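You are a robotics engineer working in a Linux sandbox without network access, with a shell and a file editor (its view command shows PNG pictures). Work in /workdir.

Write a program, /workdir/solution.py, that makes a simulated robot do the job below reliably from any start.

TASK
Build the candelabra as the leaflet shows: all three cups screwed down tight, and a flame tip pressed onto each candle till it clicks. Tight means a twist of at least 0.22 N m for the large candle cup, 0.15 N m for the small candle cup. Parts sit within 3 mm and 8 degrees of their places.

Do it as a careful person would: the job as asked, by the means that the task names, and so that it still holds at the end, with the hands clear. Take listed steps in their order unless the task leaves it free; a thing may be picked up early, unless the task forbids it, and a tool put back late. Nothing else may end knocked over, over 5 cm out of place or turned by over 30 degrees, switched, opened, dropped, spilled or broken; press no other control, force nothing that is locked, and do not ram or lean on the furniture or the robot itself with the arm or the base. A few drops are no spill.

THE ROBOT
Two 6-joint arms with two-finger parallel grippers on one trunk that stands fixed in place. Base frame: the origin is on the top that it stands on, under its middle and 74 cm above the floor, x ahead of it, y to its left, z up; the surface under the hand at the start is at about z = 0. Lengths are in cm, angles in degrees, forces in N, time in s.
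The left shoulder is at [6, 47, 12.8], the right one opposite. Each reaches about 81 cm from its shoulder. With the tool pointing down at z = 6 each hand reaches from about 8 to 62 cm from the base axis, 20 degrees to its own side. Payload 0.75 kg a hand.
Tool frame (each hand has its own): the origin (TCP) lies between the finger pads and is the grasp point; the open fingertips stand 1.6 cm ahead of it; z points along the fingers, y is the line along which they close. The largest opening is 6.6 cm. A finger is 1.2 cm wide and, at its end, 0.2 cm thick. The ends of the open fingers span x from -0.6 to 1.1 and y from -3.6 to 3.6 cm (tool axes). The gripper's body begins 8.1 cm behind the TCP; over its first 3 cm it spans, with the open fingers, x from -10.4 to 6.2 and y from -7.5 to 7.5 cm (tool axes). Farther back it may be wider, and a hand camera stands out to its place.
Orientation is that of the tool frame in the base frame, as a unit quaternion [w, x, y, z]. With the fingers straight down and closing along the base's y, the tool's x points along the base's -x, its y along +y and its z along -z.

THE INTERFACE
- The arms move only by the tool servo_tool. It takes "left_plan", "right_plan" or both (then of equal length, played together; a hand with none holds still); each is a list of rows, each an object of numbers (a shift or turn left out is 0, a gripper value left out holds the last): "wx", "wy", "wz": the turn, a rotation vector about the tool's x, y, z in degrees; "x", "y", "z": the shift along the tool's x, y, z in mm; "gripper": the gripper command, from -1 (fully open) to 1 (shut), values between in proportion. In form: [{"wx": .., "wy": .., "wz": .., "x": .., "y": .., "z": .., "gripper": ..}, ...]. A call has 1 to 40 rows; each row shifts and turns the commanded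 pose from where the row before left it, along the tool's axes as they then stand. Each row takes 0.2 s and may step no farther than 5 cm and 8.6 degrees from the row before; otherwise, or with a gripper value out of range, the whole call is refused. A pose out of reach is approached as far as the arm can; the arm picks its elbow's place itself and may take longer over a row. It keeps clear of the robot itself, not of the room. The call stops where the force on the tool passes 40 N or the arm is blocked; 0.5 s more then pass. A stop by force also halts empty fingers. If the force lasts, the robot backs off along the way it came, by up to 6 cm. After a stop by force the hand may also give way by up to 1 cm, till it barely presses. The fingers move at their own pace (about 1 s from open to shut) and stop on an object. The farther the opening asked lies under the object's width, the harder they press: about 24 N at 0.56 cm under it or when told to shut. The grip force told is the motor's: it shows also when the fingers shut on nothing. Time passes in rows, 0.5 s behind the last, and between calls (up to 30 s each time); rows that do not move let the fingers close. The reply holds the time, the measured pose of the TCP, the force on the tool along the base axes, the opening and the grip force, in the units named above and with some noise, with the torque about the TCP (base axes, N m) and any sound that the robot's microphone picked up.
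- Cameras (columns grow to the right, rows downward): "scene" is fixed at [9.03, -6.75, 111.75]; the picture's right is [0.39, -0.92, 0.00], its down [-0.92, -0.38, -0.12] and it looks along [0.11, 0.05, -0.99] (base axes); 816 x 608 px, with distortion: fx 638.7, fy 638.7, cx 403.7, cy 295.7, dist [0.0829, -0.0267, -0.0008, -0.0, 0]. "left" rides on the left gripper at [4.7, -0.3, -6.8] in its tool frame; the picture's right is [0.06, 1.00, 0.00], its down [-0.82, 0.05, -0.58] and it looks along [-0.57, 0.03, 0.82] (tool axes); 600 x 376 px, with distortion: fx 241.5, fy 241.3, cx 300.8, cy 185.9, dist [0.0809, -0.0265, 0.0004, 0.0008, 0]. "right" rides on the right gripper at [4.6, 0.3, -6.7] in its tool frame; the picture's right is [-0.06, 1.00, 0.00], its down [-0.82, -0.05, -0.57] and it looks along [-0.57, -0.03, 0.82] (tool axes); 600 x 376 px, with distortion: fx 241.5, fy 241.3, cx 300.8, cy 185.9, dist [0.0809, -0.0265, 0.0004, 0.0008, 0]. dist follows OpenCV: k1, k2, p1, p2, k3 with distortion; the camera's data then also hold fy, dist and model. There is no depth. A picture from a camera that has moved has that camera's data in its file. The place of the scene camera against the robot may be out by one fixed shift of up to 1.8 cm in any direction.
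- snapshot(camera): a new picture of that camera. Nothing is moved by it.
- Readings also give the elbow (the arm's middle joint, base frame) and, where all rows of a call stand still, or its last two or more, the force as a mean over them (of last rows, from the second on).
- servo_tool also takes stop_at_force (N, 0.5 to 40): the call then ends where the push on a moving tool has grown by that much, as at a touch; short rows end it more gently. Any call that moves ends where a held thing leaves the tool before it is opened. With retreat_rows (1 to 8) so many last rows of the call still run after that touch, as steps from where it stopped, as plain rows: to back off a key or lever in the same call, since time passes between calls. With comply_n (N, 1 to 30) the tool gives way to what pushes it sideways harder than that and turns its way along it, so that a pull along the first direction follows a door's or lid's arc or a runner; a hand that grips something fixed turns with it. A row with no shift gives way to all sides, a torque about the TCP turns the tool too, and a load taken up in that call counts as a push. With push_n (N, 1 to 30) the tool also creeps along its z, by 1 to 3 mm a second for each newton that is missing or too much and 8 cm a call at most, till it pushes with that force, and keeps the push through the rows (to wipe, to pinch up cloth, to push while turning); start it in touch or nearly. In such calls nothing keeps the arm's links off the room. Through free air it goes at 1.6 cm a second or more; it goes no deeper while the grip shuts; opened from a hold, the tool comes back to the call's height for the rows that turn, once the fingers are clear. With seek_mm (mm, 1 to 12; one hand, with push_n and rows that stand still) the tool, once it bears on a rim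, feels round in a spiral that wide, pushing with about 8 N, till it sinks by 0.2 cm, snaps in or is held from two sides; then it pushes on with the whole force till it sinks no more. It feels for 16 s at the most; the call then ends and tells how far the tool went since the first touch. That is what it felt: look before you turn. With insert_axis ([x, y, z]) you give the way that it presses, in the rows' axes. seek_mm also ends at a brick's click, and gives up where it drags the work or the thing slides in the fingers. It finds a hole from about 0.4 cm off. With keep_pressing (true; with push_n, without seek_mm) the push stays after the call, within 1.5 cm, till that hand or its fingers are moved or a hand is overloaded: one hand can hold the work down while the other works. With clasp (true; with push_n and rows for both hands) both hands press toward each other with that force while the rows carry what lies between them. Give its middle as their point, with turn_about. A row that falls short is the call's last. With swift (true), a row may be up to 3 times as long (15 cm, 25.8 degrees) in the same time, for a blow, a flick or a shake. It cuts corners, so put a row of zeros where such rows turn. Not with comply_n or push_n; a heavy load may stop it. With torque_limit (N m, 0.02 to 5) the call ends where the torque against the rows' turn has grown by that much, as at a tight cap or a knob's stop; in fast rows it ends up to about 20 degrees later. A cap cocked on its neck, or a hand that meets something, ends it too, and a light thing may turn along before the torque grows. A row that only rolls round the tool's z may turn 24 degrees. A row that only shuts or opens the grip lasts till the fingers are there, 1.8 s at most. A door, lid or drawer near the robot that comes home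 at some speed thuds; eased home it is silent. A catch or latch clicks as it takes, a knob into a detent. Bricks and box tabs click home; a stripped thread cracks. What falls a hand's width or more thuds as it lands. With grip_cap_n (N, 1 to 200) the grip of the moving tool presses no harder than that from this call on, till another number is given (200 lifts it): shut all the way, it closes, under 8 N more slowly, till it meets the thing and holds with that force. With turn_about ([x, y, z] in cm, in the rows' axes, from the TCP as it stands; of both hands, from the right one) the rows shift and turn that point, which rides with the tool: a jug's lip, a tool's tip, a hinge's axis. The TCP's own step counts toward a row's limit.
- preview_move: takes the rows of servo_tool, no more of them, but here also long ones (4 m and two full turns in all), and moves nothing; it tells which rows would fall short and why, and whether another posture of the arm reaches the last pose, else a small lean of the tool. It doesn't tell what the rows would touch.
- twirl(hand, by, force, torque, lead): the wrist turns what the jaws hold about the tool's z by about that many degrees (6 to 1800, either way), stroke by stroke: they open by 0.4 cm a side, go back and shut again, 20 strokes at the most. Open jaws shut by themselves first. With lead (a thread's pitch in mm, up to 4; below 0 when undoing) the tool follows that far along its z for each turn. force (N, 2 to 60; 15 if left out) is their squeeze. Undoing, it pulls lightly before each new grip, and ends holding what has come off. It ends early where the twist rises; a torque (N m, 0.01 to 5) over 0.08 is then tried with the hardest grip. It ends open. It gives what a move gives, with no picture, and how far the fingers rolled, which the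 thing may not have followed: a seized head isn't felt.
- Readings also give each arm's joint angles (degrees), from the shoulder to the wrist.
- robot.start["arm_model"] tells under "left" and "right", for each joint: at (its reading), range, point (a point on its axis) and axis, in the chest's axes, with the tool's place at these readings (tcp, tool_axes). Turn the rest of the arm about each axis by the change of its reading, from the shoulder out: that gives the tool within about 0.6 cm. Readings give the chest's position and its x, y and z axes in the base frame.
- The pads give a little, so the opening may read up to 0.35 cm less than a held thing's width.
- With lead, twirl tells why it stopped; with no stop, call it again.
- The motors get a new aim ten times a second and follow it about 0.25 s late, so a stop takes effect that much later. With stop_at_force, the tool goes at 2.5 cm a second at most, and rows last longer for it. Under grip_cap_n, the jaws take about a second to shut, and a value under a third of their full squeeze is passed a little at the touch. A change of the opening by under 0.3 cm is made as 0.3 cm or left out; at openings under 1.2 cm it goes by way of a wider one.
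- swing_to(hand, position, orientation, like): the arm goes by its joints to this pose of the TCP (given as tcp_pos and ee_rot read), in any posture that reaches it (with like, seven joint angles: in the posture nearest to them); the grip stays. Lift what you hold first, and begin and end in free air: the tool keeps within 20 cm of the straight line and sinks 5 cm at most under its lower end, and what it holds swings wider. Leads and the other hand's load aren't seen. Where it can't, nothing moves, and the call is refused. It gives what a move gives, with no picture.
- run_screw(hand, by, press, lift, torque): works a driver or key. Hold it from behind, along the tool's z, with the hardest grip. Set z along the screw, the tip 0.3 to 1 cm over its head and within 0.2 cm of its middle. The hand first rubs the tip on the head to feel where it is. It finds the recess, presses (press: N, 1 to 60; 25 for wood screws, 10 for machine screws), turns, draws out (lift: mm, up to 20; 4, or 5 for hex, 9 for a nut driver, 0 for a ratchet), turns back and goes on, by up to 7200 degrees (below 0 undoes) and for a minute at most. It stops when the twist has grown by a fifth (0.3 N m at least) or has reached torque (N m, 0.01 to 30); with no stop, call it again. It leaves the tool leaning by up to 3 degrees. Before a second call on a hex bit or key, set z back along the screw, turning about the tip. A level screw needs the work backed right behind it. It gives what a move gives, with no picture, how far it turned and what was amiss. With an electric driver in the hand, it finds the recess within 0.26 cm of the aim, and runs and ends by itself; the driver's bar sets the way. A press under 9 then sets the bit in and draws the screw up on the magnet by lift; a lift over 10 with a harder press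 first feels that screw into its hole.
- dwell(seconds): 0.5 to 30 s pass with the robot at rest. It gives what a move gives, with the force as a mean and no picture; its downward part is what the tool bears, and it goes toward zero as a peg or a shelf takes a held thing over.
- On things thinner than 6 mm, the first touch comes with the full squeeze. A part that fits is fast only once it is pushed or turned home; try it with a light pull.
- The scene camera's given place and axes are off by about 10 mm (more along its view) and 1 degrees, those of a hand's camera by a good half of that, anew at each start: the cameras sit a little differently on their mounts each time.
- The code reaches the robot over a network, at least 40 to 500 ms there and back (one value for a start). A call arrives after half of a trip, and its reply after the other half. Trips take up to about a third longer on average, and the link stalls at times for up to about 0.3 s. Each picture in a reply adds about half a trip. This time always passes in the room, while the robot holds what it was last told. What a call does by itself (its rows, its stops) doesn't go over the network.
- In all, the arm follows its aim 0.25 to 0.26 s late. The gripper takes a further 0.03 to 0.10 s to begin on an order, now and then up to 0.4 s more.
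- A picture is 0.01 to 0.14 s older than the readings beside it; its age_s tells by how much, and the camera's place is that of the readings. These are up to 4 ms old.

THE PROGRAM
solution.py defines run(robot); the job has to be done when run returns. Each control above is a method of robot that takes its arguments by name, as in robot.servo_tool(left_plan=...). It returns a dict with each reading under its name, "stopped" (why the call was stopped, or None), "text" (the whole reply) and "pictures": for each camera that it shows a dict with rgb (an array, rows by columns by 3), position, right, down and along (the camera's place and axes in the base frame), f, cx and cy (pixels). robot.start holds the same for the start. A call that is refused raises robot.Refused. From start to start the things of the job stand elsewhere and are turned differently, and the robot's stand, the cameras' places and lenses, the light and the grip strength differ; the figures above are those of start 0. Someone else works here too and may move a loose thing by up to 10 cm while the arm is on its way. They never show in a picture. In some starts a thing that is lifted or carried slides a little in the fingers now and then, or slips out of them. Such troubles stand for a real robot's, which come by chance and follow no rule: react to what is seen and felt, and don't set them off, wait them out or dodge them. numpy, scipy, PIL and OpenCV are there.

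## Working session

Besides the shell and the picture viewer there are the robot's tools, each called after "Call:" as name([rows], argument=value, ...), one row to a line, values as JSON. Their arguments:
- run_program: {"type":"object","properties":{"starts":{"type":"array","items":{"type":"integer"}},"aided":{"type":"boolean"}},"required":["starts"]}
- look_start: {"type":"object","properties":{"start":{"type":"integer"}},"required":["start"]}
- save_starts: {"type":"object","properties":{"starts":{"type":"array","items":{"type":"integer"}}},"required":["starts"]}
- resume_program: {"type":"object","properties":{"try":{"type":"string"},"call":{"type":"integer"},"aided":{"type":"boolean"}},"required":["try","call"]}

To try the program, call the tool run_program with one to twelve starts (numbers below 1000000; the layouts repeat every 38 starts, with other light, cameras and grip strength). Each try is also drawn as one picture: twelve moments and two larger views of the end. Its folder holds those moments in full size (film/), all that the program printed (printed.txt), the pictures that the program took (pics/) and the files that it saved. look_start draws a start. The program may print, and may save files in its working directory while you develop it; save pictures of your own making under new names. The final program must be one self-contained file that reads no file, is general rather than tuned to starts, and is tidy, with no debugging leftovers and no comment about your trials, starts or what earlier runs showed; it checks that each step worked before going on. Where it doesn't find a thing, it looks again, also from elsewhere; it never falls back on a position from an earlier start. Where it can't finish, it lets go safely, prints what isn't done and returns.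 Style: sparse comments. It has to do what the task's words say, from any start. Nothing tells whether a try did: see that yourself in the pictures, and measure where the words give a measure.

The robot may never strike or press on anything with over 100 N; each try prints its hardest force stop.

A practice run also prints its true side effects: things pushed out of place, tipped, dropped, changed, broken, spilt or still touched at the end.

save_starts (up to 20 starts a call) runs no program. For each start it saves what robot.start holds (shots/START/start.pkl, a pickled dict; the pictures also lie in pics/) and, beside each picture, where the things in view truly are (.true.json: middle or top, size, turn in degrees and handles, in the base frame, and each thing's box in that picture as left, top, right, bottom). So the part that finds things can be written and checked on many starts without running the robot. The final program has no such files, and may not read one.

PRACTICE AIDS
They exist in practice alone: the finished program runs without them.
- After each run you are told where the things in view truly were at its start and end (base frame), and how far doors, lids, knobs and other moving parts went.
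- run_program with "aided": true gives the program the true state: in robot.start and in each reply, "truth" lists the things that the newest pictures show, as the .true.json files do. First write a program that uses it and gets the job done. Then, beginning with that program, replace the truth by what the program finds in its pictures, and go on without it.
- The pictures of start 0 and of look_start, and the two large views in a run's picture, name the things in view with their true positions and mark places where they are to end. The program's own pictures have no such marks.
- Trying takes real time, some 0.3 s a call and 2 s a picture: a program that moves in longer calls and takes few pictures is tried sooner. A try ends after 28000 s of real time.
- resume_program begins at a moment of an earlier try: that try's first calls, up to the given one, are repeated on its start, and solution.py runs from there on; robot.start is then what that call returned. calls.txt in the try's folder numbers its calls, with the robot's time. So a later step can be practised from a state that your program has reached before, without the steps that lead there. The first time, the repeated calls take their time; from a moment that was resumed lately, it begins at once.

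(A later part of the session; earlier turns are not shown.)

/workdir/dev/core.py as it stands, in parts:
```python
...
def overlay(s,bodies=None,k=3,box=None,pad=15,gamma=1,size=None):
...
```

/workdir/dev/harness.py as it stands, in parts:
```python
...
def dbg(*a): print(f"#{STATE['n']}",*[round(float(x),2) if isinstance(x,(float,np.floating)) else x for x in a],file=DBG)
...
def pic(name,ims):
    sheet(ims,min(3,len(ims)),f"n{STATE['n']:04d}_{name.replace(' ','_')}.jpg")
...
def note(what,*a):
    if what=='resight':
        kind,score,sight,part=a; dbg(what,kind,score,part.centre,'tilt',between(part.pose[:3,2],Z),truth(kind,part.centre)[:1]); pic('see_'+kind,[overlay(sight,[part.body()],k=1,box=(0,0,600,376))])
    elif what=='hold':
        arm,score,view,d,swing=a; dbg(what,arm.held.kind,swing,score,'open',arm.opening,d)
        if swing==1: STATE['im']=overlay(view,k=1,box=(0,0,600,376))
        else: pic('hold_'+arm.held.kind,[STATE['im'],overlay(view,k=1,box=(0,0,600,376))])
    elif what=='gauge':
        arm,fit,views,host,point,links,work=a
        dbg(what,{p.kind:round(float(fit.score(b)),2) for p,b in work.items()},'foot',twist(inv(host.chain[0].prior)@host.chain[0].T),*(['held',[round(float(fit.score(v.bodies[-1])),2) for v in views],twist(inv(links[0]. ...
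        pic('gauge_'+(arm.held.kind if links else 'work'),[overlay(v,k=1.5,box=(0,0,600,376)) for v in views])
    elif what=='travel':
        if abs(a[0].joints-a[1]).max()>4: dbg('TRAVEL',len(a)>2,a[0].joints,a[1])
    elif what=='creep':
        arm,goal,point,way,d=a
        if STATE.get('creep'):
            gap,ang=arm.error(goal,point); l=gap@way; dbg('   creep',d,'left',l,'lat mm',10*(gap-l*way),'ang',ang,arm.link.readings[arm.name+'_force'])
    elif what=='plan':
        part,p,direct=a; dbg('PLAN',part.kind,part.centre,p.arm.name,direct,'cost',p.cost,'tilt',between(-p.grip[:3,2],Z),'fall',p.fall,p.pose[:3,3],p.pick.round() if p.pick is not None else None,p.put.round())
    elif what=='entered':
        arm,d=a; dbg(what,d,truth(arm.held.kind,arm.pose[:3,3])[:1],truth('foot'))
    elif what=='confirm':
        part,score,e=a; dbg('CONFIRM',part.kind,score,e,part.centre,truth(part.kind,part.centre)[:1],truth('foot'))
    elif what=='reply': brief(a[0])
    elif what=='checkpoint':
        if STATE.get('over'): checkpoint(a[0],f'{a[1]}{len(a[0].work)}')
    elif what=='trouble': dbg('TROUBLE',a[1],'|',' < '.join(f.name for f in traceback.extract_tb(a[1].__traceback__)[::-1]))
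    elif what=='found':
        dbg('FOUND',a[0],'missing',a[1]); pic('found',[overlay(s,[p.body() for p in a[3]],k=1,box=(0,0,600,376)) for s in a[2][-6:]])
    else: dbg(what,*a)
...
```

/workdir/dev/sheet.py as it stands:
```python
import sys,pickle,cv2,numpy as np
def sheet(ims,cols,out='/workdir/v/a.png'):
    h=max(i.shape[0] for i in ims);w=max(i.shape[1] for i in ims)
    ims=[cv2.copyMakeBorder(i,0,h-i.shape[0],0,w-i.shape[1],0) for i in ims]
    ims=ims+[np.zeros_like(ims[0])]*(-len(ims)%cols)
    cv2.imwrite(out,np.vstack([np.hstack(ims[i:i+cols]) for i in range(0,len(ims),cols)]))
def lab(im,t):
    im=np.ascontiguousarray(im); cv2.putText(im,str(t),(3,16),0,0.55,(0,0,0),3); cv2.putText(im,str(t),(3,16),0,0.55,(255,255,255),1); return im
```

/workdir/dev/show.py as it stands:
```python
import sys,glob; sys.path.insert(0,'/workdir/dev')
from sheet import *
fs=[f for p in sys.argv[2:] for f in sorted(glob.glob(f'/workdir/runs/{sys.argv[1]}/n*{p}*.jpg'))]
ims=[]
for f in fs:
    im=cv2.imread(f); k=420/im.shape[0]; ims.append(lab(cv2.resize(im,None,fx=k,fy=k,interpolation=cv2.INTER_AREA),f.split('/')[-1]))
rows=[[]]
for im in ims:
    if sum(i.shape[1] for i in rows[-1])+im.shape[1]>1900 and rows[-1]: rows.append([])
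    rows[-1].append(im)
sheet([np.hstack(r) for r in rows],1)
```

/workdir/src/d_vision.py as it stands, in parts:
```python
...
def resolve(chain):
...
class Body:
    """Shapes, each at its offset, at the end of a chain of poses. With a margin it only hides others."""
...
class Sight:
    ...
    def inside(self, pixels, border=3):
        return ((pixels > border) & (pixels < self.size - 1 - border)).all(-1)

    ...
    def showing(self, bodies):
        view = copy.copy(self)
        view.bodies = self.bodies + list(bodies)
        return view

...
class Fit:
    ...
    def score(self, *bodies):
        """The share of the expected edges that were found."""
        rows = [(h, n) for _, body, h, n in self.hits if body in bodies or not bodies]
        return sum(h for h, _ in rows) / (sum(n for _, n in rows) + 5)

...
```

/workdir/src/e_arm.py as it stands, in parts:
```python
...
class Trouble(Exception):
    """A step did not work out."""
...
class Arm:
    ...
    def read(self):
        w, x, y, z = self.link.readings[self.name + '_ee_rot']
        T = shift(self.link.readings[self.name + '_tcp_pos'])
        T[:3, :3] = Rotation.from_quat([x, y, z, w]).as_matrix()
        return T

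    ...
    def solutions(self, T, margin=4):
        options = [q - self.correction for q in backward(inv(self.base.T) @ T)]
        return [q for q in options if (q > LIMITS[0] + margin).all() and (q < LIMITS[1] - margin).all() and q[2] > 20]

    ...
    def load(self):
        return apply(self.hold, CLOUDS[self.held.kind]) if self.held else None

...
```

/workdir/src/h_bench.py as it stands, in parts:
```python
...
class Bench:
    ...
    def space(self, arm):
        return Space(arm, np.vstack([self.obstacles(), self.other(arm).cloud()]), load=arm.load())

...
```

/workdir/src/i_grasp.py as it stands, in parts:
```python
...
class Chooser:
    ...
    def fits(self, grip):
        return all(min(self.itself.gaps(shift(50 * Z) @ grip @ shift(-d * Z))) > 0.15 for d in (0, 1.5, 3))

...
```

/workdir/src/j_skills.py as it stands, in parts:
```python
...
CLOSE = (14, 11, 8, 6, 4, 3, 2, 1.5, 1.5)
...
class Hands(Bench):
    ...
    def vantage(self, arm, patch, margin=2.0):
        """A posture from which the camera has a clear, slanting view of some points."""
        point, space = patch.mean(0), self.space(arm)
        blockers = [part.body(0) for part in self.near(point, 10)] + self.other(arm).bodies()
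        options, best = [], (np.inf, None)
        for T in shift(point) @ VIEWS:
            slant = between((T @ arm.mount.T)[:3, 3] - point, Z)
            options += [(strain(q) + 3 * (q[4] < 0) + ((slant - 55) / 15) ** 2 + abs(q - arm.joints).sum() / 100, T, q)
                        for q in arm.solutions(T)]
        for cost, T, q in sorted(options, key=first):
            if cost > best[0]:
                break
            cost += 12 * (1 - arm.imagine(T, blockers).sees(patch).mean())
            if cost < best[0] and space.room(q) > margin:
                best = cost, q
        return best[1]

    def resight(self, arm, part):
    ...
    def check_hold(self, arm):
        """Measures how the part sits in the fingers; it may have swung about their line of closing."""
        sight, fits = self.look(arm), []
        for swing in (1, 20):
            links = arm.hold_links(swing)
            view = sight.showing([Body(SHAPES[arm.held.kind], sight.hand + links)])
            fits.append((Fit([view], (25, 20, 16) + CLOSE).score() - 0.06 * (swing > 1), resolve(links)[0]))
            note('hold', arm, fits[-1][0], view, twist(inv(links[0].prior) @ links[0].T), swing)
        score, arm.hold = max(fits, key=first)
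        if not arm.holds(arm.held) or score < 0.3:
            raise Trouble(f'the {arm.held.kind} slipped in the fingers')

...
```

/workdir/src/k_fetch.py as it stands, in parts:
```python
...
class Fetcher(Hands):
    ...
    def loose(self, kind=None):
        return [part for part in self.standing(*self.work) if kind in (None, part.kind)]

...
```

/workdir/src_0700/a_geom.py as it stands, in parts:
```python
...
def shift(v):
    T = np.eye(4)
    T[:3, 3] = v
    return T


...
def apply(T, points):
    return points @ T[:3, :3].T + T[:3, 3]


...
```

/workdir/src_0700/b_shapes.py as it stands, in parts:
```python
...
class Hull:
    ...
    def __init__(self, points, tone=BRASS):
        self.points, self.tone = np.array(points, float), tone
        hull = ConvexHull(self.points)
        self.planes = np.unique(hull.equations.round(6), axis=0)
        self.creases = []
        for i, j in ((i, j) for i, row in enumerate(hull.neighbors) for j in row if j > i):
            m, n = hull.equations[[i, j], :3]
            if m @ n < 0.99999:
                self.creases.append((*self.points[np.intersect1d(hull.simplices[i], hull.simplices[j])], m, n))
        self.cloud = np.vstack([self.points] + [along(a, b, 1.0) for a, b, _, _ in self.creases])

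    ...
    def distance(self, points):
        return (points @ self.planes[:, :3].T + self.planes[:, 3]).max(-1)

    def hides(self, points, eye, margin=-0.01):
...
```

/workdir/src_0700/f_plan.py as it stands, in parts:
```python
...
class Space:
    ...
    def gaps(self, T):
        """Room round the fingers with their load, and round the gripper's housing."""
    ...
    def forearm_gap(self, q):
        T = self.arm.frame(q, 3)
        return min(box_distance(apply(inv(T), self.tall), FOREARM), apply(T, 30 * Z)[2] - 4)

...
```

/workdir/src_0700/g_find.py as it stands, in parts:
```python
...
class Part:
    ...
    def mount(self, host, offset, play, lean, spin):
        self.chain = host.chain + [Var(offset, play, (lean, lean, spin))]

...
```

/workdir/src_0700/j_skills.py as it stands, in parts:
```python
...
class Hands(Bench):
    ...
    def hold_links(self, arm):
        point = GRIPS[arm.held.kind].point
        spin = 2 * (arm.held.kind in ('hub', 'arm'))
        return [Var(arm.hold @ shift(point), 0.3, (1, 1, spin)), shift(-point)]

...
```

```bash
cd /workdir; wc -l src/*.py; cat solution.py; ls runs | tail -3; grep -hE "^(def|class) " src/*.py | awk -F'[ (:]' '{print $2}' | sort | uniq -d; grep -hE "^[A-Z][A-Za-z_, ]* = " src/*.py | cut -d= -f1 | tr ',' '\n' | tr -d ' ' | sort | uniq -d
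```

```text
   94 src/a_geom.py
  124 src/b_shapes.py
   66 src/c_parts.py
  215 src/d_vision.py
  287 src/e_arm.py
  106 src/f_plan.py
  250 src/g_find.py
  145 src/h_bench.py
  113 src/i_grasp.py
  123 src/j_skills.py
  153 src/k_fetch.py
  273 src/l_build.py
 1949 total
import sys; sys.path.insert(0,'/workdir/dev')
from harness import *
def run(robot):
    try:
        b=Builder(robot); b.survey(); save(robot); STATE['keep']=False; dbg([(p.kind,p.centre) for p in b.parts],b.missing()); checkpoint(b,'survey')
        build(b,0,6)
    except Exception: dbg(traceback.format_exc()); print('failed')
029_start18
030_start18
031_start18
```

Call:
run_program(starts=[2,14,27], aided=true)

```text
start 2: the program ran to its end; ended at 355 s after 219 calls; force stops 0; side effects: none; picture: runs/032_start2/film.png
truly, at the start (base frame, cm): candelabra foot middle [14.8, -7.6, 9.9], turned -176.0 degrees; vase column middle [27.0, -11.8, 2.4], turned 134.0 degrees; column bead middle [38.4, -9.0, 1.0], turned 131.0 degrees; arm hub middle [10.4, 22.7, 1.4], turned -119.0 degrees; upper column middle [20.9, -44.5, 2.8], turned 85.0 degrees; large drip pan middle [35.1, -36.0, 2.6], turned -90.0 degrees; candle arm middle [43.6, 27.7, 0.7], turned -165.0 degrees; small drip pan middle [35.1, -44.5, 2.6], turned -90.0 degrees; candle arm middle [21.9, 17.2, 0.7], turned 175.0 degrees; small drip pan middle [35.1, -27.5, 2.6], turned -90.0 degrees; battery candle middle [38.6, -16.0, 3.4], turned 138.0 degrees; battery candle middle [25.0, -38.3, 3.4], turned -30.0 degrees; battery candle middle [43.9, -12.8, 3.4], turned 167.0 degrees; large candle cup middle [53.5, 16.0, 1.7], turned 145.0 degrees; small candle cup middle [28.0, -20.5, 1.7], turned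 47.0 degrees; small candle cup middle [52.3, -49.9, 1.7], turned 146.0 degrees
truly, at the end (base frame, cm): candelabra foot middle [22.1, -9.6, 9.9], turned 166.0 degrees; vase column middle [22.2, -9.5, 5.4], turned -5.0 degrees; arm hub middle [10.4, 22.7, 1.4], turned -119.0 degrees; upper column middle [20.9, -44.5, 2.8], turned 85.0 degrees; large drip pan middle [35.1, -36.0, 2.6], turned -90.0 degrees; candle arm middle [43.6, 27.7, 0.7], turned -165.0 degrees; candle arm middle [21.9, 17.2, 0.7], turned 175.0 degrees; small drip pan middle [35.1, -27.5, 2.6], turned -90.0 degrees; battery candle middle [38.6, -16.0, 3.4], turned 138.0 degrees; battery candle middle [25.0, -38.3, 3.4], turned -30.0 degrees; large candle cup middle [53.5, 16.0, 1.7], turned 145.0 degrees; small candle cup middle [28.0, -20.5, 1.7], turned 47.0 degrees; small candle cup middle [52.3, -49.9, 1.7], turned 146.0 degrees; flame tip middle [35.1, 21.8, 3.7], turned -92.0 degrees; flame tip middle [34.8, 14.8, 3.7], turned -92.0 degrees; flame tip middle [34.5, 7.8, 3.7], turned -92.0 degrees
failed

start 14: the program ran to its end; ended at 352 s after 214 calls; force stops 0; side effects: none; picture: runs/032_start14/film.png
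truly, at the start (base frame, cm): candelabra foot middle [17.0, -17.0, 9.9], turned 1.0 degrees; vase column middle [14.1, -3.0, 2.4], turned -129.0 degrees; column bead middle [19.3, -31.5, 1.0], turned -48.0 degrees; arm hub middle [14.4, 8.6, 1.4], turned 112.0 degrees; upper column middle [34.8, 8.3, 2.8], turned 10.0 degrees; large drip pan middle [31.4, -18.5, 2.6], turned -88.0 degrees; candle arm middle [42.6, 7.1, 0.7], turned -82.0 degrees; small drip pan middle [31.7, -27.0, 2.6], turned -88.0 degrees; candle arm middle [27.2, 0.8, 1.5], turned -155.0 degrees; small drip pan middle [31.1, -10.0, 2.6], turned -88.0 degrees; battery candle middle [43.5, -34.9, 3.4], turned 134.0 degrees; battery candle middle [23.4, -37.4, 3.4], turned 114.0 degrees; battery candle middle [29.5, -47.1, 3.4], turned 12.0 degrees; large candle cup middle [3.6, 30.0, 1.7], turned -69.0 degrees; small candle cup middle [35.9, -40.5, 1.7], turned -82.0 degrees; small candle cup middle [45.1, -12.7, 1.7], turned 12.0 degrees
truly, at the end (base frame, cm): candelabra foot middle [19.7, 9.4, 9.9], turned -4.0 degrees; vase column middle [19.7, 9.4, 5.4], turned -168.0 degrees; column bead middle [19.3, -31.5, 1.0], turned -48.0 degrees; arm hub middle [11.6, 22.0, 1.4], turned 30.0 degrees; upper column middle [34.8, 8.3, 2.8], turned 10.0 degrees; large drip pan middle [31.4, -18.5, 2.6], turned -88.0 degrees; candle arm middle [42.6, 7.1, 0.7], turned -82.0 degrees; small drip pan middle [31.7, -27.0, 2.6], turned -88.0 degrees; small drip pan middle [31.1, -10.0, 2.6], turned -88.0 degrees; battery candle middle [43.5, -34.9, 3.4], turned 134.0 degrees; battery candle middle [23.4, -37.4, 3.4], turned 114.0 degrees; large candle cup middle [3.6, 30.0, 1.7], turned -69.0 degrees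; small candle cup middle [45.1, -12.7, 1.7], turned 12.0 degrees; flame tip middle [20.9, 34.7, 3.7], turned -75.0 degrees; flame tip middle [22.7, 27.9, 3.7], turned -75.0 degrees; flame tip middle [24.5, 21.1, 3.7], turned -75.0 degrees
failed

start 27: the program ran to its end; ended at 305 s after 158 calls; force stops 0; side effects: none; picture: runs/032_start27/film.png
truly, at the start (base frame, cm): candelabra foot middle [32.2, 2.9, 9.9], turned -180.0 degrees; vase column middle [42.8, -5.6, 2.4], turned -126.0 degrees; column bead middle [26.0, -10.3, 1.0], turned -140.0 degrees; arm hub middle [43.8, 3.8, 1.4], turned -88.0 degrees; upper column middle [36.6, -9.8, 2.8], turned -129.0 degrees; large drip pan middle [34.5, -26.0, 2.6], turned -94.0 degrees; candle arm middle [38.1, 20.7, 3.1], turned 155.0 degrees; small drip pan middle [34.0, -34.5, 2.6], turned -94.0 degrees; candle arm middle [12.9, -0.5, 0.7], turned 101.0 degrees; small drip pan middle [35.1, -17.5, 2.6], turned -94.0 degrees; battery candle middle [12.2, -30.7, 3.4], turned -13.0 degrees; battery candle middle [48.3, -29.1, 3.4], turned 99.0 degrees; large candle cup middle [19.4, 31.4, 1.7], turned -49.0 degrees; small candle cup middle [20.6, -21.6, 1.7], turned -122.0 degrees; small candle cup middle [47.7, -21.5, 1.7], turned 149.0 degrees; flame tip middle [32.8, 32.5, 3.7], turned -100.0 degrees
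truly, at the end (base frame, cm): candelabra foot middle [21.3, 9.6, 9.9], turned 179.0 degrees; vase column middle [21.3, 9.6, 5.4], turned 164.0 degrees; column bead middle [26.0, -10.3, 1.0], turned -140.0 degrees; arm hub middle [43.8, 3.8, 1.4], turned -88.0 degrees; upper column middle [36.6, -9.8, 2.8], turned -129.0 degrees; large drip pan middle [34.5, -26.0, 2.6], turned -94.0 degrees; candle arm middle [38.1, 20.7, 3.1], turned 155.0 degrees; small drip pan middle [34.0, -34.5, 2.6], turned -94.0 degrees; candle arm middle [12.9, -0.5, 0.7], turned 101.0 degrees; small drip pan middle [35.1, -17.5, 2.6], turned -94.0 degrees; battery candle middle [12.2, -30.7, 3.4], turned -13.0 degrees; battery candle middle [48.3, -29.1, 3.4], turned 99.0 degrees; large candle cup middle [19.4, 31.4, 1.7], turned -49.0 degrees; small candle cup middle [20.6, -21.6, 1.7], turned -122.0 degrees; small candle cup middle [47.7, -21.5, 1.7], turned 149.0 degrees; flame tip middle [32.8, 32.5, 3.7], turned -100.0 degrees
failed
```

```bash
cd /workdir; cut -c1-260 runs/032_start2/debug.txt; tail -12 runs/032_start27/debug.txt
```

```text
#68 [('foot', array([14.76, -7.75,  9.85])), ('bead', array([38.5 , -9.39,  1.  ])), ('flame', array([34.79,  7.46,  3.72])), ('upper column', array([ 20.48, -44.77,   2.8 ])), ('flame', array([35.16, 14.51,  3.72])), ('large cup', array([54. , 15.5,  1.7])), 
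#69 CHECKPOINT survey cpu 50.48 t 165.5
#69 site [ 22. -10.   0.] [14.77 -7.75  0.  ] ['vase']
#69 PLAN vase [ 27.02 -12.12   2.4 ] right aside cost 1.35 tilt 35.0 fall 0.0 [ 18. -26.   0.] [ 68.  38.  77. -16.  93. 150.] [ 83.   6. 131. -27.  66. 143.]
#72 resight vase 0.88 [ 27.04 -12.24   2.4 ] tilt 0.05 [([27.0, -11.8, 2.4], 134.0, 0)]
#76 resight vase 0.72 [ 27.04 -12.22   2.4 ] tilt 0.05 [([27.0, -11.8, 2.4], 134.0, 0)]
#82 reached -0.02 (array([-0.02,  0.03,  0.  ]), array([-0.07, -0.12,  1.05]))
#89 hold vase 1 0.54 open 3.65 [-0.02  0.01  0.03  0.1   0.57 -0.07]
#89 hold vase 20 0.62 open 3.65 [ 0.01  0.01 -0.05  0.09 -0.54 -0.06]
#93 hold vase 1 0.39 open 3.65 [-0.06 -0.03  0.3  -0.49  0.35  0.35]
#93 hold vase 20 0.68 open 3.65 [-0.01 -0.01  0.03 -0.13  0.5   0.08]
#107 resight vase 0.82 [ 18.05 -25.99   2.4 ] tilt 0.08 [([18.2, -25.6, 2.4], 155.0, 0)]
#107 PLAN foot [14.76 -7.75  9.85] right True cost 0.49 tilt 25.0 fall 0.0 [ 22. -10.   0.] [ 78.  -7. 111.   2.  49.  -4.] [ 69.  -6. 110.  -3.  49.   9.]
#112 resight foot 0.92 [14.91 -7.76  9.85] tilt 0.11 [([14.8, -7.6, 9.9], -176.0, 0)]
#116 resight foot 0.93 [14.88 -7.74  9.86] tilt 0.17 [([14.8, -7.6, 9.9], -176.0, 0)]
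#122 reached -0.07 (array([-0.01, -0.01,  0.07]), array([-0.03,  0.12,  0.18]))
#129 hold foot 1 0.9 open 0.74 [-0.16 -0.01 -0.21 -0.03 -3.42  0.01]
#129 hold foot 20 0.87 open 0.74 [-0.06 -0.01 -0.12 -0.02 -3.84  0.01]
#131 hold foot 1 0.89 open 0.74 [ 0.11  0.    0.08  0.01 -0.4  -0.  ]
#131 hold foot 20 0.83 open 0.74 [ 0.12  0.    0.07  0.01 -0.42 -0.  ]
#145 resight foot 0.83 [22.2  -9.88  9.85] tilt 0.12 [([22.1, -9.6, 9.9], 166.0, 0)]
#146 CHECKPOINT 0 cpu 57.36 t 261.7
#146 PLAN vase [ 18.05 -25.99   2.4 ] right True cost 2.93 tilt 55.0 fall 0.0 [22.19 -9.89  3.  ] [ 86.  22. 120. -28.  85. 156.] [  46.   33.   92.   47.   88. -136.]
#151 resight vase 0.73 [ 17.99 -25.96   2.4 ] tilt 0.12 [([18.2, -25.6, 2.4], 155.0, 0)]
#155 resight vase 0.71 [ 17.99 -26.02   2.4 ] tilt 0.25 [([18.2, -25.6, 2.4], 155.0, 0)]
#161 reached 0.03 (array([-0.05, -0.11, -0.03]), array([-0.31,  0.04,  1.11]))
#168 hold vase 1 0.67 open 3.68 [-0.03 -0.01 -0.02  0.21 -0.55 -0.29]
#168 hold vase 20 0.61 open 3.68 [-0.03 -0.01 -0.02  0.22 -0.63 -0.29]
#171 hold vase 1 0.69 open 3.68 [ 0.01  0.   -0.01  0.14  0.15 -0.2 ]
#171 hold vase 20 0.64 open 3.68 [ 0.01  0.   -0.    0.15  0.18 -0.2 ]
#176 gauge {'foot': 0.69} foot [ 0.04 -0.07 -0.1  -0.02  0.02 -0.  ] held [0.66, 0.7] [ 0.   -0.   -0.   -0.01 -0.01  0.02] doubt [0.44 0.32 0.26]
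#190 entered 0.81 [([22.2, -9.6, 21.1], -6.0, 2)] [([22.1, -9.6, 9.9], 166.0, 0)]
#214 down 0.2
#219 Traceback (most recent call last):
  File "solution.py", line 6, in run
    build(b,0,6)
    ~~~~~^^^^^^^
  File "/workdir/dev/harness.py", line 75, in build
    b.attempt(b.fit,n) if n else b.attempt(b.prepare)
    ~~~~~~~~~^^^^^^^^^
  File "/workdir/src/l_build.py", line 266, in attempt
    return action(*arguments)
  File "/workdir/src/l_build.py", line 242, in fit
    self.confirm(arm, step, part)
    ~~~~~~~~~~~~^^^^^^^^^^^^^^^^^
  File "/workdir/src/l_build.py", line 209, in confirm
    self.go(arm, self.vantage(arm, part.centre + 1.3 * (patch - part.centre)))
    ~~~~~~~^^^^^^^^^^^^^^^^^^^^^^^^^^^^^^^^^^^^^^^^^^^^^^^^^^^^^^^^^^^^^^^^^^^
  File "/workdir/src/h_bench.py", line 112, in go
    if not any(all(arm.travel(stop) for stop in space.route(q)) for _ in range(3)):
           ~~~^^^^^^^^^^^^^^^^^^^^^^^^^^^^^^^^^^^^^^^^^^^^^^^^^^^^^^^^^^^^^^^^^^^^
  File "/workdir/src/h_bench.py", line 112, in <genexpr>
    if not any(all(arm.travel(stop) for stop in space.route(q)) for _ in range(3)):
                                                ~~~~~~~~~~~^^^
  File "/workdir/dev/harness.py", line 64, in route
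    try: return _route(self,goal,*a,**k)
                ~~~~~~^^^^^^^^^^^^^^^^^^
  File "/workdir/src/f_plan.py", line 52, in route
    path = self.search(self.arm.joints, goal, margin)
  File "/workdir/src/f_plan.py", line 58, in search
    ends = [(q, self.room(q)) for q in (start, goal)]
                ~~~~~~~~~^^^
  File "/workdir/src/f_plan.py", line 35, in room
    return min(*self.gaps(self.arm.frame(q)), self.forearm_gap(q))
                          ~~~~~~~~~~~~~~^^^
  File "/workdir/src/e_arm.py", line 113, in frame
    return self.base.T @ forward(q + self.correction, count)
                                 ~~^~~~~~~~~~~~~~~~~
TypeError: unsupported operand type(s) for +: 'NoneType' and 'float'

    path = self.search(self.arm.joints, goal, margin)
  File "/workdir/src/f_plan.py", line 58, in search
    ends = [(q, self.room(q)) for q in (start, goal)]
                ~~~~~~~~~^^^
  File "/workdir/src/f_plan.py", line 35, in room
    return min(*self.gaps(self.arm.frame(q)), self.forearm_gap(q))
                          ~~~~~~~~~~~~~~^^^
  File "/workdir/src/e_arm.py", line 113, in frame
    return self.base.T @ forward(q + self.correction, count)
                                 ~~^~~~~~~~~~~~~~~~~
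TypeError: unsupported operand type(s) for +: 'NoneType' and 'float'
```

```bash
cd /workdir/dev; python -c "
from core import *
b,n=pickle.load(open('/workdir/runs/032_start2/ck_0.pkl','rb'))
foot=b.work[0]; part=b.loose('vase')[0]; part.mount(foot,shift(3*Z),.03,.4,0); b.work.append(part)
patch = apply(part.pose, CLOUDS[part.kind].clip(None, [99, 99, 2.5 + 4 * (part.kind == 'arm')])[::7])
print(patch.mean(0),part.centre)
a=b.arms[1]
print(b.vantage(a,part.centre + 1.3 * (patch - part.centre)))
sp=b.space(a)
for T in (shift(patch.mean(0))@VIEWS)[::37]:
    for q in a.solutions(T): print(q.round(),np.round(sp.gaps(T),1),round(sp.forearm_gap(q),1))
"
```

```text
[22.1  -9.79  4.75] [22.19 -9.89  5.4 ]
None
[ 76.   9. 104. -15.  62.  81.] [ 0.3 -0.2] 6.7
[ 76.   9. 104. 165. -66. -99.] [ 0.3 -0.2] 6.7
[105.  19. 111. -56.  79.  10.] [ 1.3 -2.1] 2.3
[ 105.   19.  111.  124.  -83. -170.] [ 1.3 -2.1] 2.3
[ 100.   10.  131.  -76.   59. -107.] [0.5 4.5] 10.4
[100.  10. 131. 104. -63.  73.] [0.5 4.5] 10.4
[101.  -7. 149. -90.  47. 132.] [1.4 7.3] 6.5
[101.  -7. 149.  90. -51. -48.] [1.4 7.3] 6.5
[ 73. -11. 143. -69.   7.  17.] [0.5 3.6] 8.5
[  73.  -11.  143.  111.  -11. -163.] [0.5 3.6] 8.5
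[ 53. -19. 144.  57.  21.  44.] [1.2 6.7] 8.4
[  53.  -19.  144. -123.  -25. -136.] [1.2 6.7] 8.4
[ 45.  -3. 134.  68.  37. -48.] [0.4 3.6] 11.5
[  45.   -3.  134. -112.  -42.  132.] [0.4 3.6] 11.5
[  46.    0.  113.   35.   60. -151.] [1.2 3.9] 12.8
[  46.    0.  113. -145.  -64.   29.] [1.2 3.9] 12.8
[ 48.  12. 105.  34.  66. 132.] [0.3 0.8] 9.3
[  48.   12.  105. -146.  -70.  -48.] [0.3 0.8] 9.3
[ 47.  18.  88.  29.  84. -60.] [1.2 3.9] 12.8
[  47.   18.   88. -151.  -89.  120.] [1.2 3.9] 12.8
[  52.   26.   82.   25.   88. -134.] [0.3 1.2] 8.5
[  52.   26.   82. -155.  -93.   46.] [0.3 1.2] 8.5
[60. 21. 78. 11. 90. 97.] [-0.5  2.4] 11.3
[  60.   21.   78. -169.  -94.  -83.] [-0.5  2.4] 11.3
[ 63.  24.  81.   7.  86. -40.] [-1.1 -0.8] 7.9
[ 85.  47.  48. -27. 118.  76.] [1.3 6.3] 3.6
[ 88.  33.  79. -33.  95.  10.] [0.4 0.3] 0.9
[  88.   33.   79.  147.  -99. -170.] [0.4 0.3] 0.9
[ 95.  23.  91. 142. -91.   2.] [ 1.3 -2.9] -2.3
```

```bash
cd /workdir; python - <<'EOF'
def sub(f,a,b,n=1):
    s=open(f).read(); assert a in s,(f,a); open(f,'w').write(s.replace(a,b,n))
sub('src/b_shapes.py','''        return (points @ self.planes[:, :3].T + self.planes[:, 3]).max(-1)
''','''        """A lower bound, below zero inside."""
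        faces = (points @ self.planes[:, :3].T + self.planes[:, 3]).max(-1)
        return np.where(faces > 0, np.maximum(faces, norm(points - points.clip(*self.box), axis=-1)), faces)
''')
sub('src/b_shapes.py','''        hull = ConvexHull(self.points)
''','''        hull, self.box = ConvexHull(self.points), (self.points.min(0), self.points.max(0))
''')
sub('src/j_skills.py','''        return best[1]
''','''        if best[1] is None:
            raise Trouble(f'the {arm.name} hand finds no place to look from')
        return best[1]
''')
sub('src/j_skills.py','''        for swing in (1, 20):
            links = arm.hold_links(swing)
            view = sight.showing([Body(SHAPES[arm.held.kind], sight.hand + links)])
            fits.append((Fit([view], (25, 20, 16) + CLOSE).score() - 0.06 * (swing > 1), resolve(links)[0]))
''','''        for swing, reaches, doubt in ((1, CLOSE[2:], 0), (1, (25, 20, 16) + CLOSE, 0.02), (20, (25, 20, 16) + CLOSE, 0.06)):
            links = arm.hold_links(swing)
            view = sight.showing([Body(SHAPES[arm.held.kind], sight.hand + links)])
            fits.append((Fit([view], reaches).score() - doubt, resolve(links)[0]))
''')
s=open('dev/harness.py').read()
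s=s.replace('''        arm,score,view,d,swing=a; dbg(what,arm.held.kind,swing,score,'open',arm.opening,d)
        if swing==1: STATE['im']=overlay(view,k=1,box=(0,0,600,376))
        else: pic('hold_'+arm.held.kind,[STATE['im'],overlay(view,k=1,box=(0,0,600,376))])''','''        arm,score,view,d,swing=a; H=STATE.setdefault('holds',[]); H.append((score,d,overlay(view,k=1.5,box=(0,0,600,376))))
        if swing>1:
            best=max(H,key=first); dbg(what,arm.held.kind,np.array([h[0] for h in H]),'open',arm.opening,best[1]); pic('hold_'+arm.held.kind,[best[2]]); H.clear()''')
open('dev/harness.py','w').write(s)
EOF
python dev/show.py 032_start2 0089 0093 0176; cut -c1-230 runs/032_start14/debug.txt | head -32;  cut -c1-230 runs/032_start27/debug.txt | head -22
```

```text
#66 [('foot', array([ 16.8 , -17.28,   9.86])), ('hub', array([14.51,  8.54,  1.38])), ('bead', array([ 19.  , -31.75,   1.  ])), ('small cup', array([ 35.57, -41.04,   1.7 ])), ('flame', array([21.29, 34.64,  3.7 ])), ('small cup
#67 CHECKPOINT survey cpu 55.95 t 165.0
#67 site [20.  9.  0.] [ 16.82 -17.28   0.01] ['hub']
#67 PLAN hub [14.51  8.54  1.38] left aside cost 1.43 tilt 25.0 fall 0.0 [12. 22.  0.] [-65.  24. 103. -24.  66. -59.] [-77.  14. 119.   1.  74.  -3.]
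#70 resight hub 0.96 [14.63  8.69  1.38] tilt 0.04 [([14.4, 8.6, 1.4], 112.0, 0)]
#73 resight hub 0.97 [14.69  8.66  1.38] tilt 0.05 [([14.4, 8.6, 1.4], 112.0, 0)]
#79 reached -0.04 (array([ 0.1 , -0.02, -0.  ]), array([0.09, 0.06, 0.11]))
#86 hold hub 1 0.9 open 5.31 [-0.07  0.   -0.1   0.01 -0.04 -0.  ]
#86 hold hub 20 0.63 open 5.31 [-0.05  0.   -0.01 -0.29  3.5  -0.17]
#88 hold hub 1 0.87 open 5.31 [-0.01  0.    0.    0.05 -0.01  0.02]
#88 hold hub 20 0.65 open 5.31 [ 0.01 -0.    0.09  0.15  3.32  0.06]
#102 resight hub 0.98 [11.9  22.05  1.38] tilt 0.04 [([11.6, 22.0, 1.4], 30.0, 0)]
#102 PLAN foot [ 16.8  -17.28   9.86] right True cost 0.48 tilt 35.0 fall 0.0 [20.  9.  0.] [ 71. -28. 133.   1.  38.  -2.] [78. 22. 77. -3. 45.  6.]
#106 resight foot 0.93 [ 16.9  -17.33   9.87] tilt 0.13 [([17.0, -17.0, 9.9], 1.0, 0)]
#110 resight foot 0.9 [ 16.92 -17.31   9.86] tilt 0.11 [([17.0, -17.0, 9.9], 1.0, 0)]
#116 reached -0.05 (array([ 0.09, -0.02,  0.07]), array([ 0.11, -0.22, -0.12]))
#123 hold foot 1 0.94 open 0.74 [-0.08 -0.   -0.22 -0.09 -2.96  0.06]
#123 hold foot 20 0.87 open 0.74 [-0.05 -0.   -0.24 -0.08 -3.07  0.06]
#125 hold foot 1 0.85 open 0.77 [ 0.14  0.    0.04  0.01 -1.62 -0.  ]
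#125 hold foot 20 0.8 open 0.77 [ 0.16  0.    0.02  0.01 -1.69 -0.01]
#139 resight foot 0.81 [19.84  9.19  9.85] tilt 0.05 [([19.7, 9.4, 9.9], -4.0, 0)]
#140 CHECKPOINT 0 cpu 61.84 t 259.0
#140 PLAN vase [14.1  -3.17  2.4 ] right True cost 3.27 tilt 55.0 fall 0.0 [19.84  9.18  3.  ] [  59.   35.   95.   54.   74. -126.] [  63.   35.   88.   69.   45. -102.]
#145 resight vase 0.86 [14.14 -3.27  2.4 ] tilt 0.08 [([14.1, -3.0, 2.4], -129.0, 0)]
#149 resight vase 0.77 [14.15 -3.25  2.4 ] tilt 0.12 [([14.1, -3.0, 2.4], -129.0, 0)]
#155 reached -0.13 (array([ 0.05, -0.07,  0.11]), array([-0.14,  0.22,  0.02]))
#162 hold vase 1 0.68 open 3.68 [-0.04  0.01 -0.14  0.03 -0.19 -0.04]
#162 hold vase 20 0.61 open 3.68 [-0.04  0.01 -0.14  0.04 -0.21 -0.06]
#165 hold vase 1 0.7 open 3.68 [ 0.   -0.   -0.01 -0.03 -0.25  0.04]
#165 hold vase 20 0.63 open 3.68 [ 0.   -0.   -0.01 -0.03 -0.3   0.04]
#171 gauge {'foot': 0.75} foot [ 0.11 -0.17  0.16 -0.03  0.03  0.  ] held [0.72, 0.72] [ 0.   -0.    0.    0.04  0.04 -0.04] doubt [0.34 0.41 0.22]
#185 entered 0.73 [([19.7, 9.3, 21.4], -169.0, 1)] [([19.7, 9.4, 9.9], -4.0, 0)]
#67 [('foot', array([32.82,  3.19,  9.85])), ('bead', array([ 26.7 , -10.13,   1.  ])), ('hub', array([44.48,  4.2 ,  1.38])), ('small cup', array([ 21.41, -21.51,   1.7 ])), ('flame', array([33.08, 32.9 ,  3.66])), ('large cup', 
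#68 CHECKPOINT survey cpu 48.14 t 177.8
#68 site [22. 10.  0.] [32.82  3.19  0.  ] []
#68 PLAN foot [32.82  3.19  9.85] left True cost 0.45 tilt 25.0 fall 0.0 [22. 10.  0.] [-59.  15.  83.  -2.  57.   9.] [-69.  -5. 110.   5.  52.  -8.]
#71 resight foot 0.78 [32.9   3.15  9.85] tilt 0.09 [([32.2, 2.9, 9.9], -180.0, 0)]
#75 resight foot 0.82 [32.88  3.22  9.86] tilt 0.05 [([32.2, 2.9, 9.9], -180.0, 0)]
#81 reached -0.41 (array([ 0.03, -0.09,  0.49]), array([-0.64, -0.06,  0.15]))
#88 hold foot 1 0.88 open 0.75 [-0.33  0.   -0.46  0.06 -2.73 -0.03]
#88 hold foot 20 0.76 open 0.75 [-0.06  0.   -0.2   0.05 -3.95 -0.02]
#90 hold foot 1 0.83 open 0.75 [ 0.04 -0.   -0.06  0.01 -0.25 -0.01]
#90 hold foot 20 0.77 open 0.75 [ 0.04 -0.   -0.06  0.02 -0.24 -0.01]
#102 resight foot 0.82 [21.92  9.73  9.85] tilt 0.11 [([21.3, 9.6, 9.9], 179.0, 0)]
#103 CHECKPOINT 0 cpu 50.46 t 226.1
#103 PLAN vase [43.5  -5.25  2.4 ] right True cost 4.49 tilt 45.0 fall 3.0 [21.91  9.74  3.  ] [  33.   46.   67.   48.   75. -106.] [ 65.  32.  87.  51.  38. -78.]
#106 resight vase 0.89 [43.41 -5.25  2.4 ] tilt 0.05 [([42.8, -5.6, 2.4], -126.0, 0)]
#110 resight vase 0.86 [43.41 -5.23  2.4 ] tilt 0.06 [([42.8, -5.6, 2.4], -126.0, 0)]
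#116 reached -0.08 (array([0.03, 0.02, 0.1 ]), array([-0.03,  0.02,  1.11]))
#123 hold vase 1 0.56 open 3.71 [-0.05 -0.02  0.03 -0.18  1.22  0.21]
#123 hold vase 20 0.51 open 3.71 [-0.06 -0.01  0.05 -0.12  1.7   0.13]
#126 hold vase 1 0.58 open 3.71 [-0.    0.01  0.02  0.08  0.56 -0.07]
#126 hold vase 20 0.52 open 3.71 [-0.    0.01  0.03  0.08  0.62 -0.08]
#133 gauge {'foot': 0.9} foot [-0.1  -0.14  0.13 -0.   -0.    0.  ] held [0.6, 0.57] [-0.   -0.    0.01 -0.03  0.16  0.06] doubt [0.39 0.59 0.26]
```

View /workdir/v/a.png

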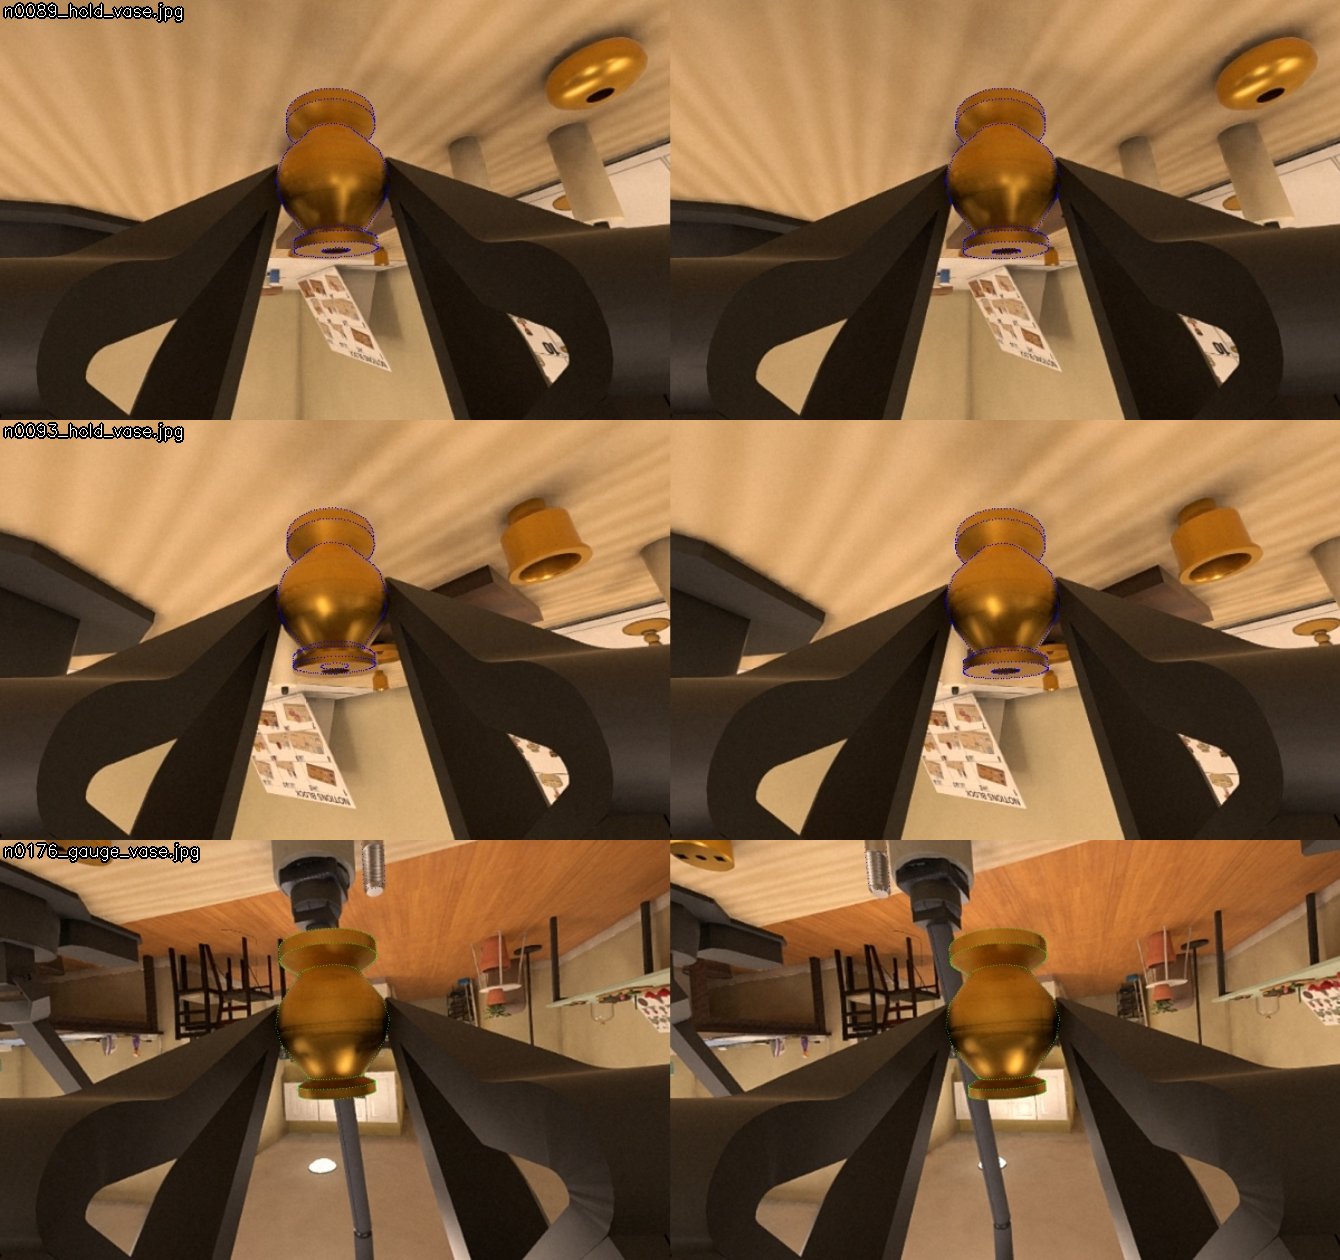

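Call:
run_program(starts=[2,14,27], aided=true)

```text
start 2: the program ran to its end; ended at 543 s after 286 calls; force stops 0; side effects: none; picture: runs/033_start2/film.png
truly, at the start (base frame, cm): candelabra foot middle [14.8, -7.6, 9.9], turned -176.0 degrees; vase column middle [27.0, -11.8, 2.4], turned 134.0 degrees; column bead middle [38.4, -9.0, 1.0], turned 131.0 degrees; arm hub middle [10.4, 22.7, 1.4], turned -119.0 degrees; upper column middle [20.9, -44.5, 2.8], turned 85.0 degrees; large drip pan middle [35.1, -36.0, 2.6], turned -90.0 degrees; candle arm middle [43.6, 27.7, 0.7], turned -165.0 degrees; small drip pan middle [35.1, -44.5, 2.6], turned -90.0 degrees; candle arm middle [21.9, 17.2, 0.7], turned 175.0 degrees; small drip pan middle [35.1, -27.5, 2.6], turned -90.0 degrees; battery candle middle [38.6, -16.0, 3.4], turned 138.0 degrees; battery candle middle [25.0, -38.3, 3.4], turned -30.0 degrees; battery candle middle [43.9, -12.8, 3.4], turned 167.0 degrees; large candle cup middle [53.5, 16.0, 1.7], turned 145.0 degrees; small candle cup middle [28.0, -20.5, 1.7], turned 47.0 degrees; small candle cup middle [52.3, -49.9, 1.7], turned 146.0 degrees
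truly, at the end (base frame, cm): candelabra foot middle [22.2, -9.7, 9.9], turned 167.0 degrees; vase column middle [22.1, -9.7, 5.4], turned 6.0 degrees; column bead middle [22.2, -9.8, 8.8], turned 93.0 degrees; arm hub middle [10.4, 22.7, 1.4], turned -119.0 degrees; upper column middle [20.9, -44.5, 2.8], turned 85.0 degrees; large drip pan middle [35.1, -36.0, 2.6], turned -90.0 degrees; candle arm middle [43.6, 27.7, 0.7], turned -165.0 degrees; small drip pan middle [35.1, -44.5, 2.6], turned -90.0 degrees; candle arm middle [21.9, 17.2, 0.7], turned 175.0 degrees; small drip pan middle [35.1, -27.5, 2.6], turned -90.0 degrees; battery candle middle [38.6, -16.0, 3.4], turned 138.0 degrees; battery candle middle [25.0, -38.3, 3.4], turned -30.0 degrees; battery candle middle [43.9, -12.8, 3.4], turned 167.0 degrees; large candle cup middle [53.5, 16.0, 1.7], turned 145.0 degrees; small candle cup middle [28.0, -20.5, 1.7], turned 47.0 degrees; small candle cup middle [52.3, -49.9, 1.7], turned 146.0 degrees
Trouble: neither hand can take the hub to its place.
Trouble: neither hand can take the hub to its place.
Trouble: neither hand can take the hub to its place.
Trouble: neither hand can take the hub to its place.
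Trouble: neither hand can take the hub to its place.
Trouble: neither hand can take the hub to its place.
failed

start 14: the program ran to its end; ended at 890 s after 580 calls; force stops 0; side effects: none; picture: runs/033_start14/film.png
truly, at the start (base frame, cm): candelabra foot middle [17.0, -17.0, 9.9], turned 1.0 degrees; vase column middle [14.1, -3.0, 2.4], turned -129.0 degrees; column bead middle [19.3, -31.5, 1.0], turned -48.0 degrees; arm hub middle [14.4, 8.6, 1.4], turned 112.0 degrees; upper column middle [34.8, 8.3, 2.8], turned 10.0 degrees; large drip pan middle [31.4, -18.5, 2.6], turned -88.0 degrees; candle arm middle [42.6, 7.1, 0.7], turned -82.0 degrees; small drip pan middle [31.7, -27.0, 2.6], turned -88.0 degrees; candle arm middle [27.2, 0.8, 1.5], turned -155.0 degrees; small drip pan middle [31.1, -10.0, 2.6], turned -88.0 degrees; battery candle middle [43.5, -34.9, 3.4], turned 134.0 degrees; battery candle middle [23.4, -37.4, 3.4], turned 114.0 degrees; battery candle middle [29.5, -47.1, 3.4], turned 12.0 degrees; large candle cup middle [3.6, 30.0, 1.7], turned -69.0 degrees; small candle cup middle [35.9, -40.5, 1.7], turned -82.0 degrees; small candle cup middle [45.1, -12.7, 1.7], turned 12.0 degrees
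truly, at the end (base frame, cm): candelabra foot middle [20.2, 9.5, 9.9], turned -13.0 degrees; vase column middle [20.2, 9.4, 5.4], turned 139.0 degrees; arm hub middle [20.2, 9.5, 11.2], turned -45.0 degrees; upper column middle [20.1, 9.5, 15.4], turned 54.0 degrees; large drip pan middle [20.1, 9.5, 18.7], turned -17.0 degrees; candle arm middle [42.6, 7.1, 0.7], turned -82.0 degrees; small drip pan middle [31.7, -27.1, 2.6], turned -88.0 degrees; candle arm middle [27.2, 0.8, 1.5], turned -155.0 degrees; small drip pan middle [31.0, -10.2, 2.6], turned -88.0 degrees; battery candle middle [43.5, -34.9, 3.4], turned 134.0 degrees; battery candle middle [23.4, -37.4, 3.4], turned 114.0 degrees; battery candle middle [29.5, -47.1, 3.4], turned 12.0 degrees; large candle cup middle [20.2, 9.5, 20.3], turned -110.0 degrees; small candle cup middle [35.9, -40.5, 1.7], turned -82.0 degrees; small candle cup middle [45.1, -12.7, 1.7], turned 12.0 degrees; flame tip middle [20.9, 34.7, 3.7], turned -75.0 degrees
Trouble: the hand met something.
Trouble: the hub is not where it was.

start 27: the program ran to its end; ended at 838 s after 501 calls; force stops 0; side effects: none; picture: runs/033_start27/film.png
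truly, at the start (base frame, cm): candelabra foot middle [32.2, 2.9, 9.9], turned -180.0 degrees; vase column middle [42.8, -5.6, 2.4], turned -126.0 degrees; column bead middle [26.0, -10.3, 1.0], turned -140.0 degrees; arm hub middle [43.8, 3.8, 1.4], turned -88.0 degrees; upper column middle [36.6, -9.8, 2.8], turned -129.0 degrees; large drip pan middle [34.5, -26.0, 2.6], turned -94.0 degrees; candle arm middle [38.1, 20.7, 3.1], turned 155.0 degrees; small drip pan middle [34.0, -34.5, 2.6], turned -94.0 degrees; candle arm middle [12.9, -0.5, 0.7], turned 101.0 degrees; small drip pan middle [35.1, -17.5, 2.6], turned -94.0 degrees; battery candle middle [12.2, -30.7, 3.4], turned -13.0 degrees; battery candle middle [48.3, -29.1, 3.4], turned 99.0 degrees; large candle cup middle [19.4, 31.4, 1.7], turned -49.0 degrees; small candle cup middle [20.6, -21.6, 1.7], turned -122.0 degrees; small candle cup middle [47.7, -21.5, 1.7], turned 149.0 degrees; flame tip middle [32.8, 32.5, 3.7], turned -100.0 degrees
truly, at the end (base frame, cm): candelabra foot middle [21.5, 9.6, 9.9], turned -180.0 degrees; vase column middle [21.5, 9.7, 5.4], turned -141.0 degrees; arm hub middle [21.5, 9.7, 11.2], turned -20.0 degrees; upper column middle [21.5, 9.7, 15.4], turned -100.0 degrees; large drip pan middle [21.5, 9.6, 18.7], turned -141.0 degrees; candle arm middle [38.1, 20.7, 3.1], turned 155.0 degrees; small drip pan middle [33.8, -34.5, 2.6], turned -93.0 degrees; candle arm middle [12.9, -0.5, 0.7], turned 101.0 degrees; small drip pan middle [34.8, -17.6, 2.6], turned -93.0 degrees; battery candle middle [22.1, -45.1, 3.4], turned -40.0 degrees; battery candle middle [12.2, -30.7, 3.4], turned -13.0 degrees; battery candle middle [48.3, -29.1, 3.4], turned 99.0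 degrees; large candle cup middle [21.5, 9.6, 20.3], turned -56.0 degrees; small candle cup middle [20.6, -21.6, 1.7], turned -122.0 degrees; small candle cup middle [47.7, -21.5, 1.7], turned 149.0 degrees; flame tip middle [32.8, 32.5, 3.7], turned -100.0 degrees
Trouble: the fingers do not get round the vase.
```

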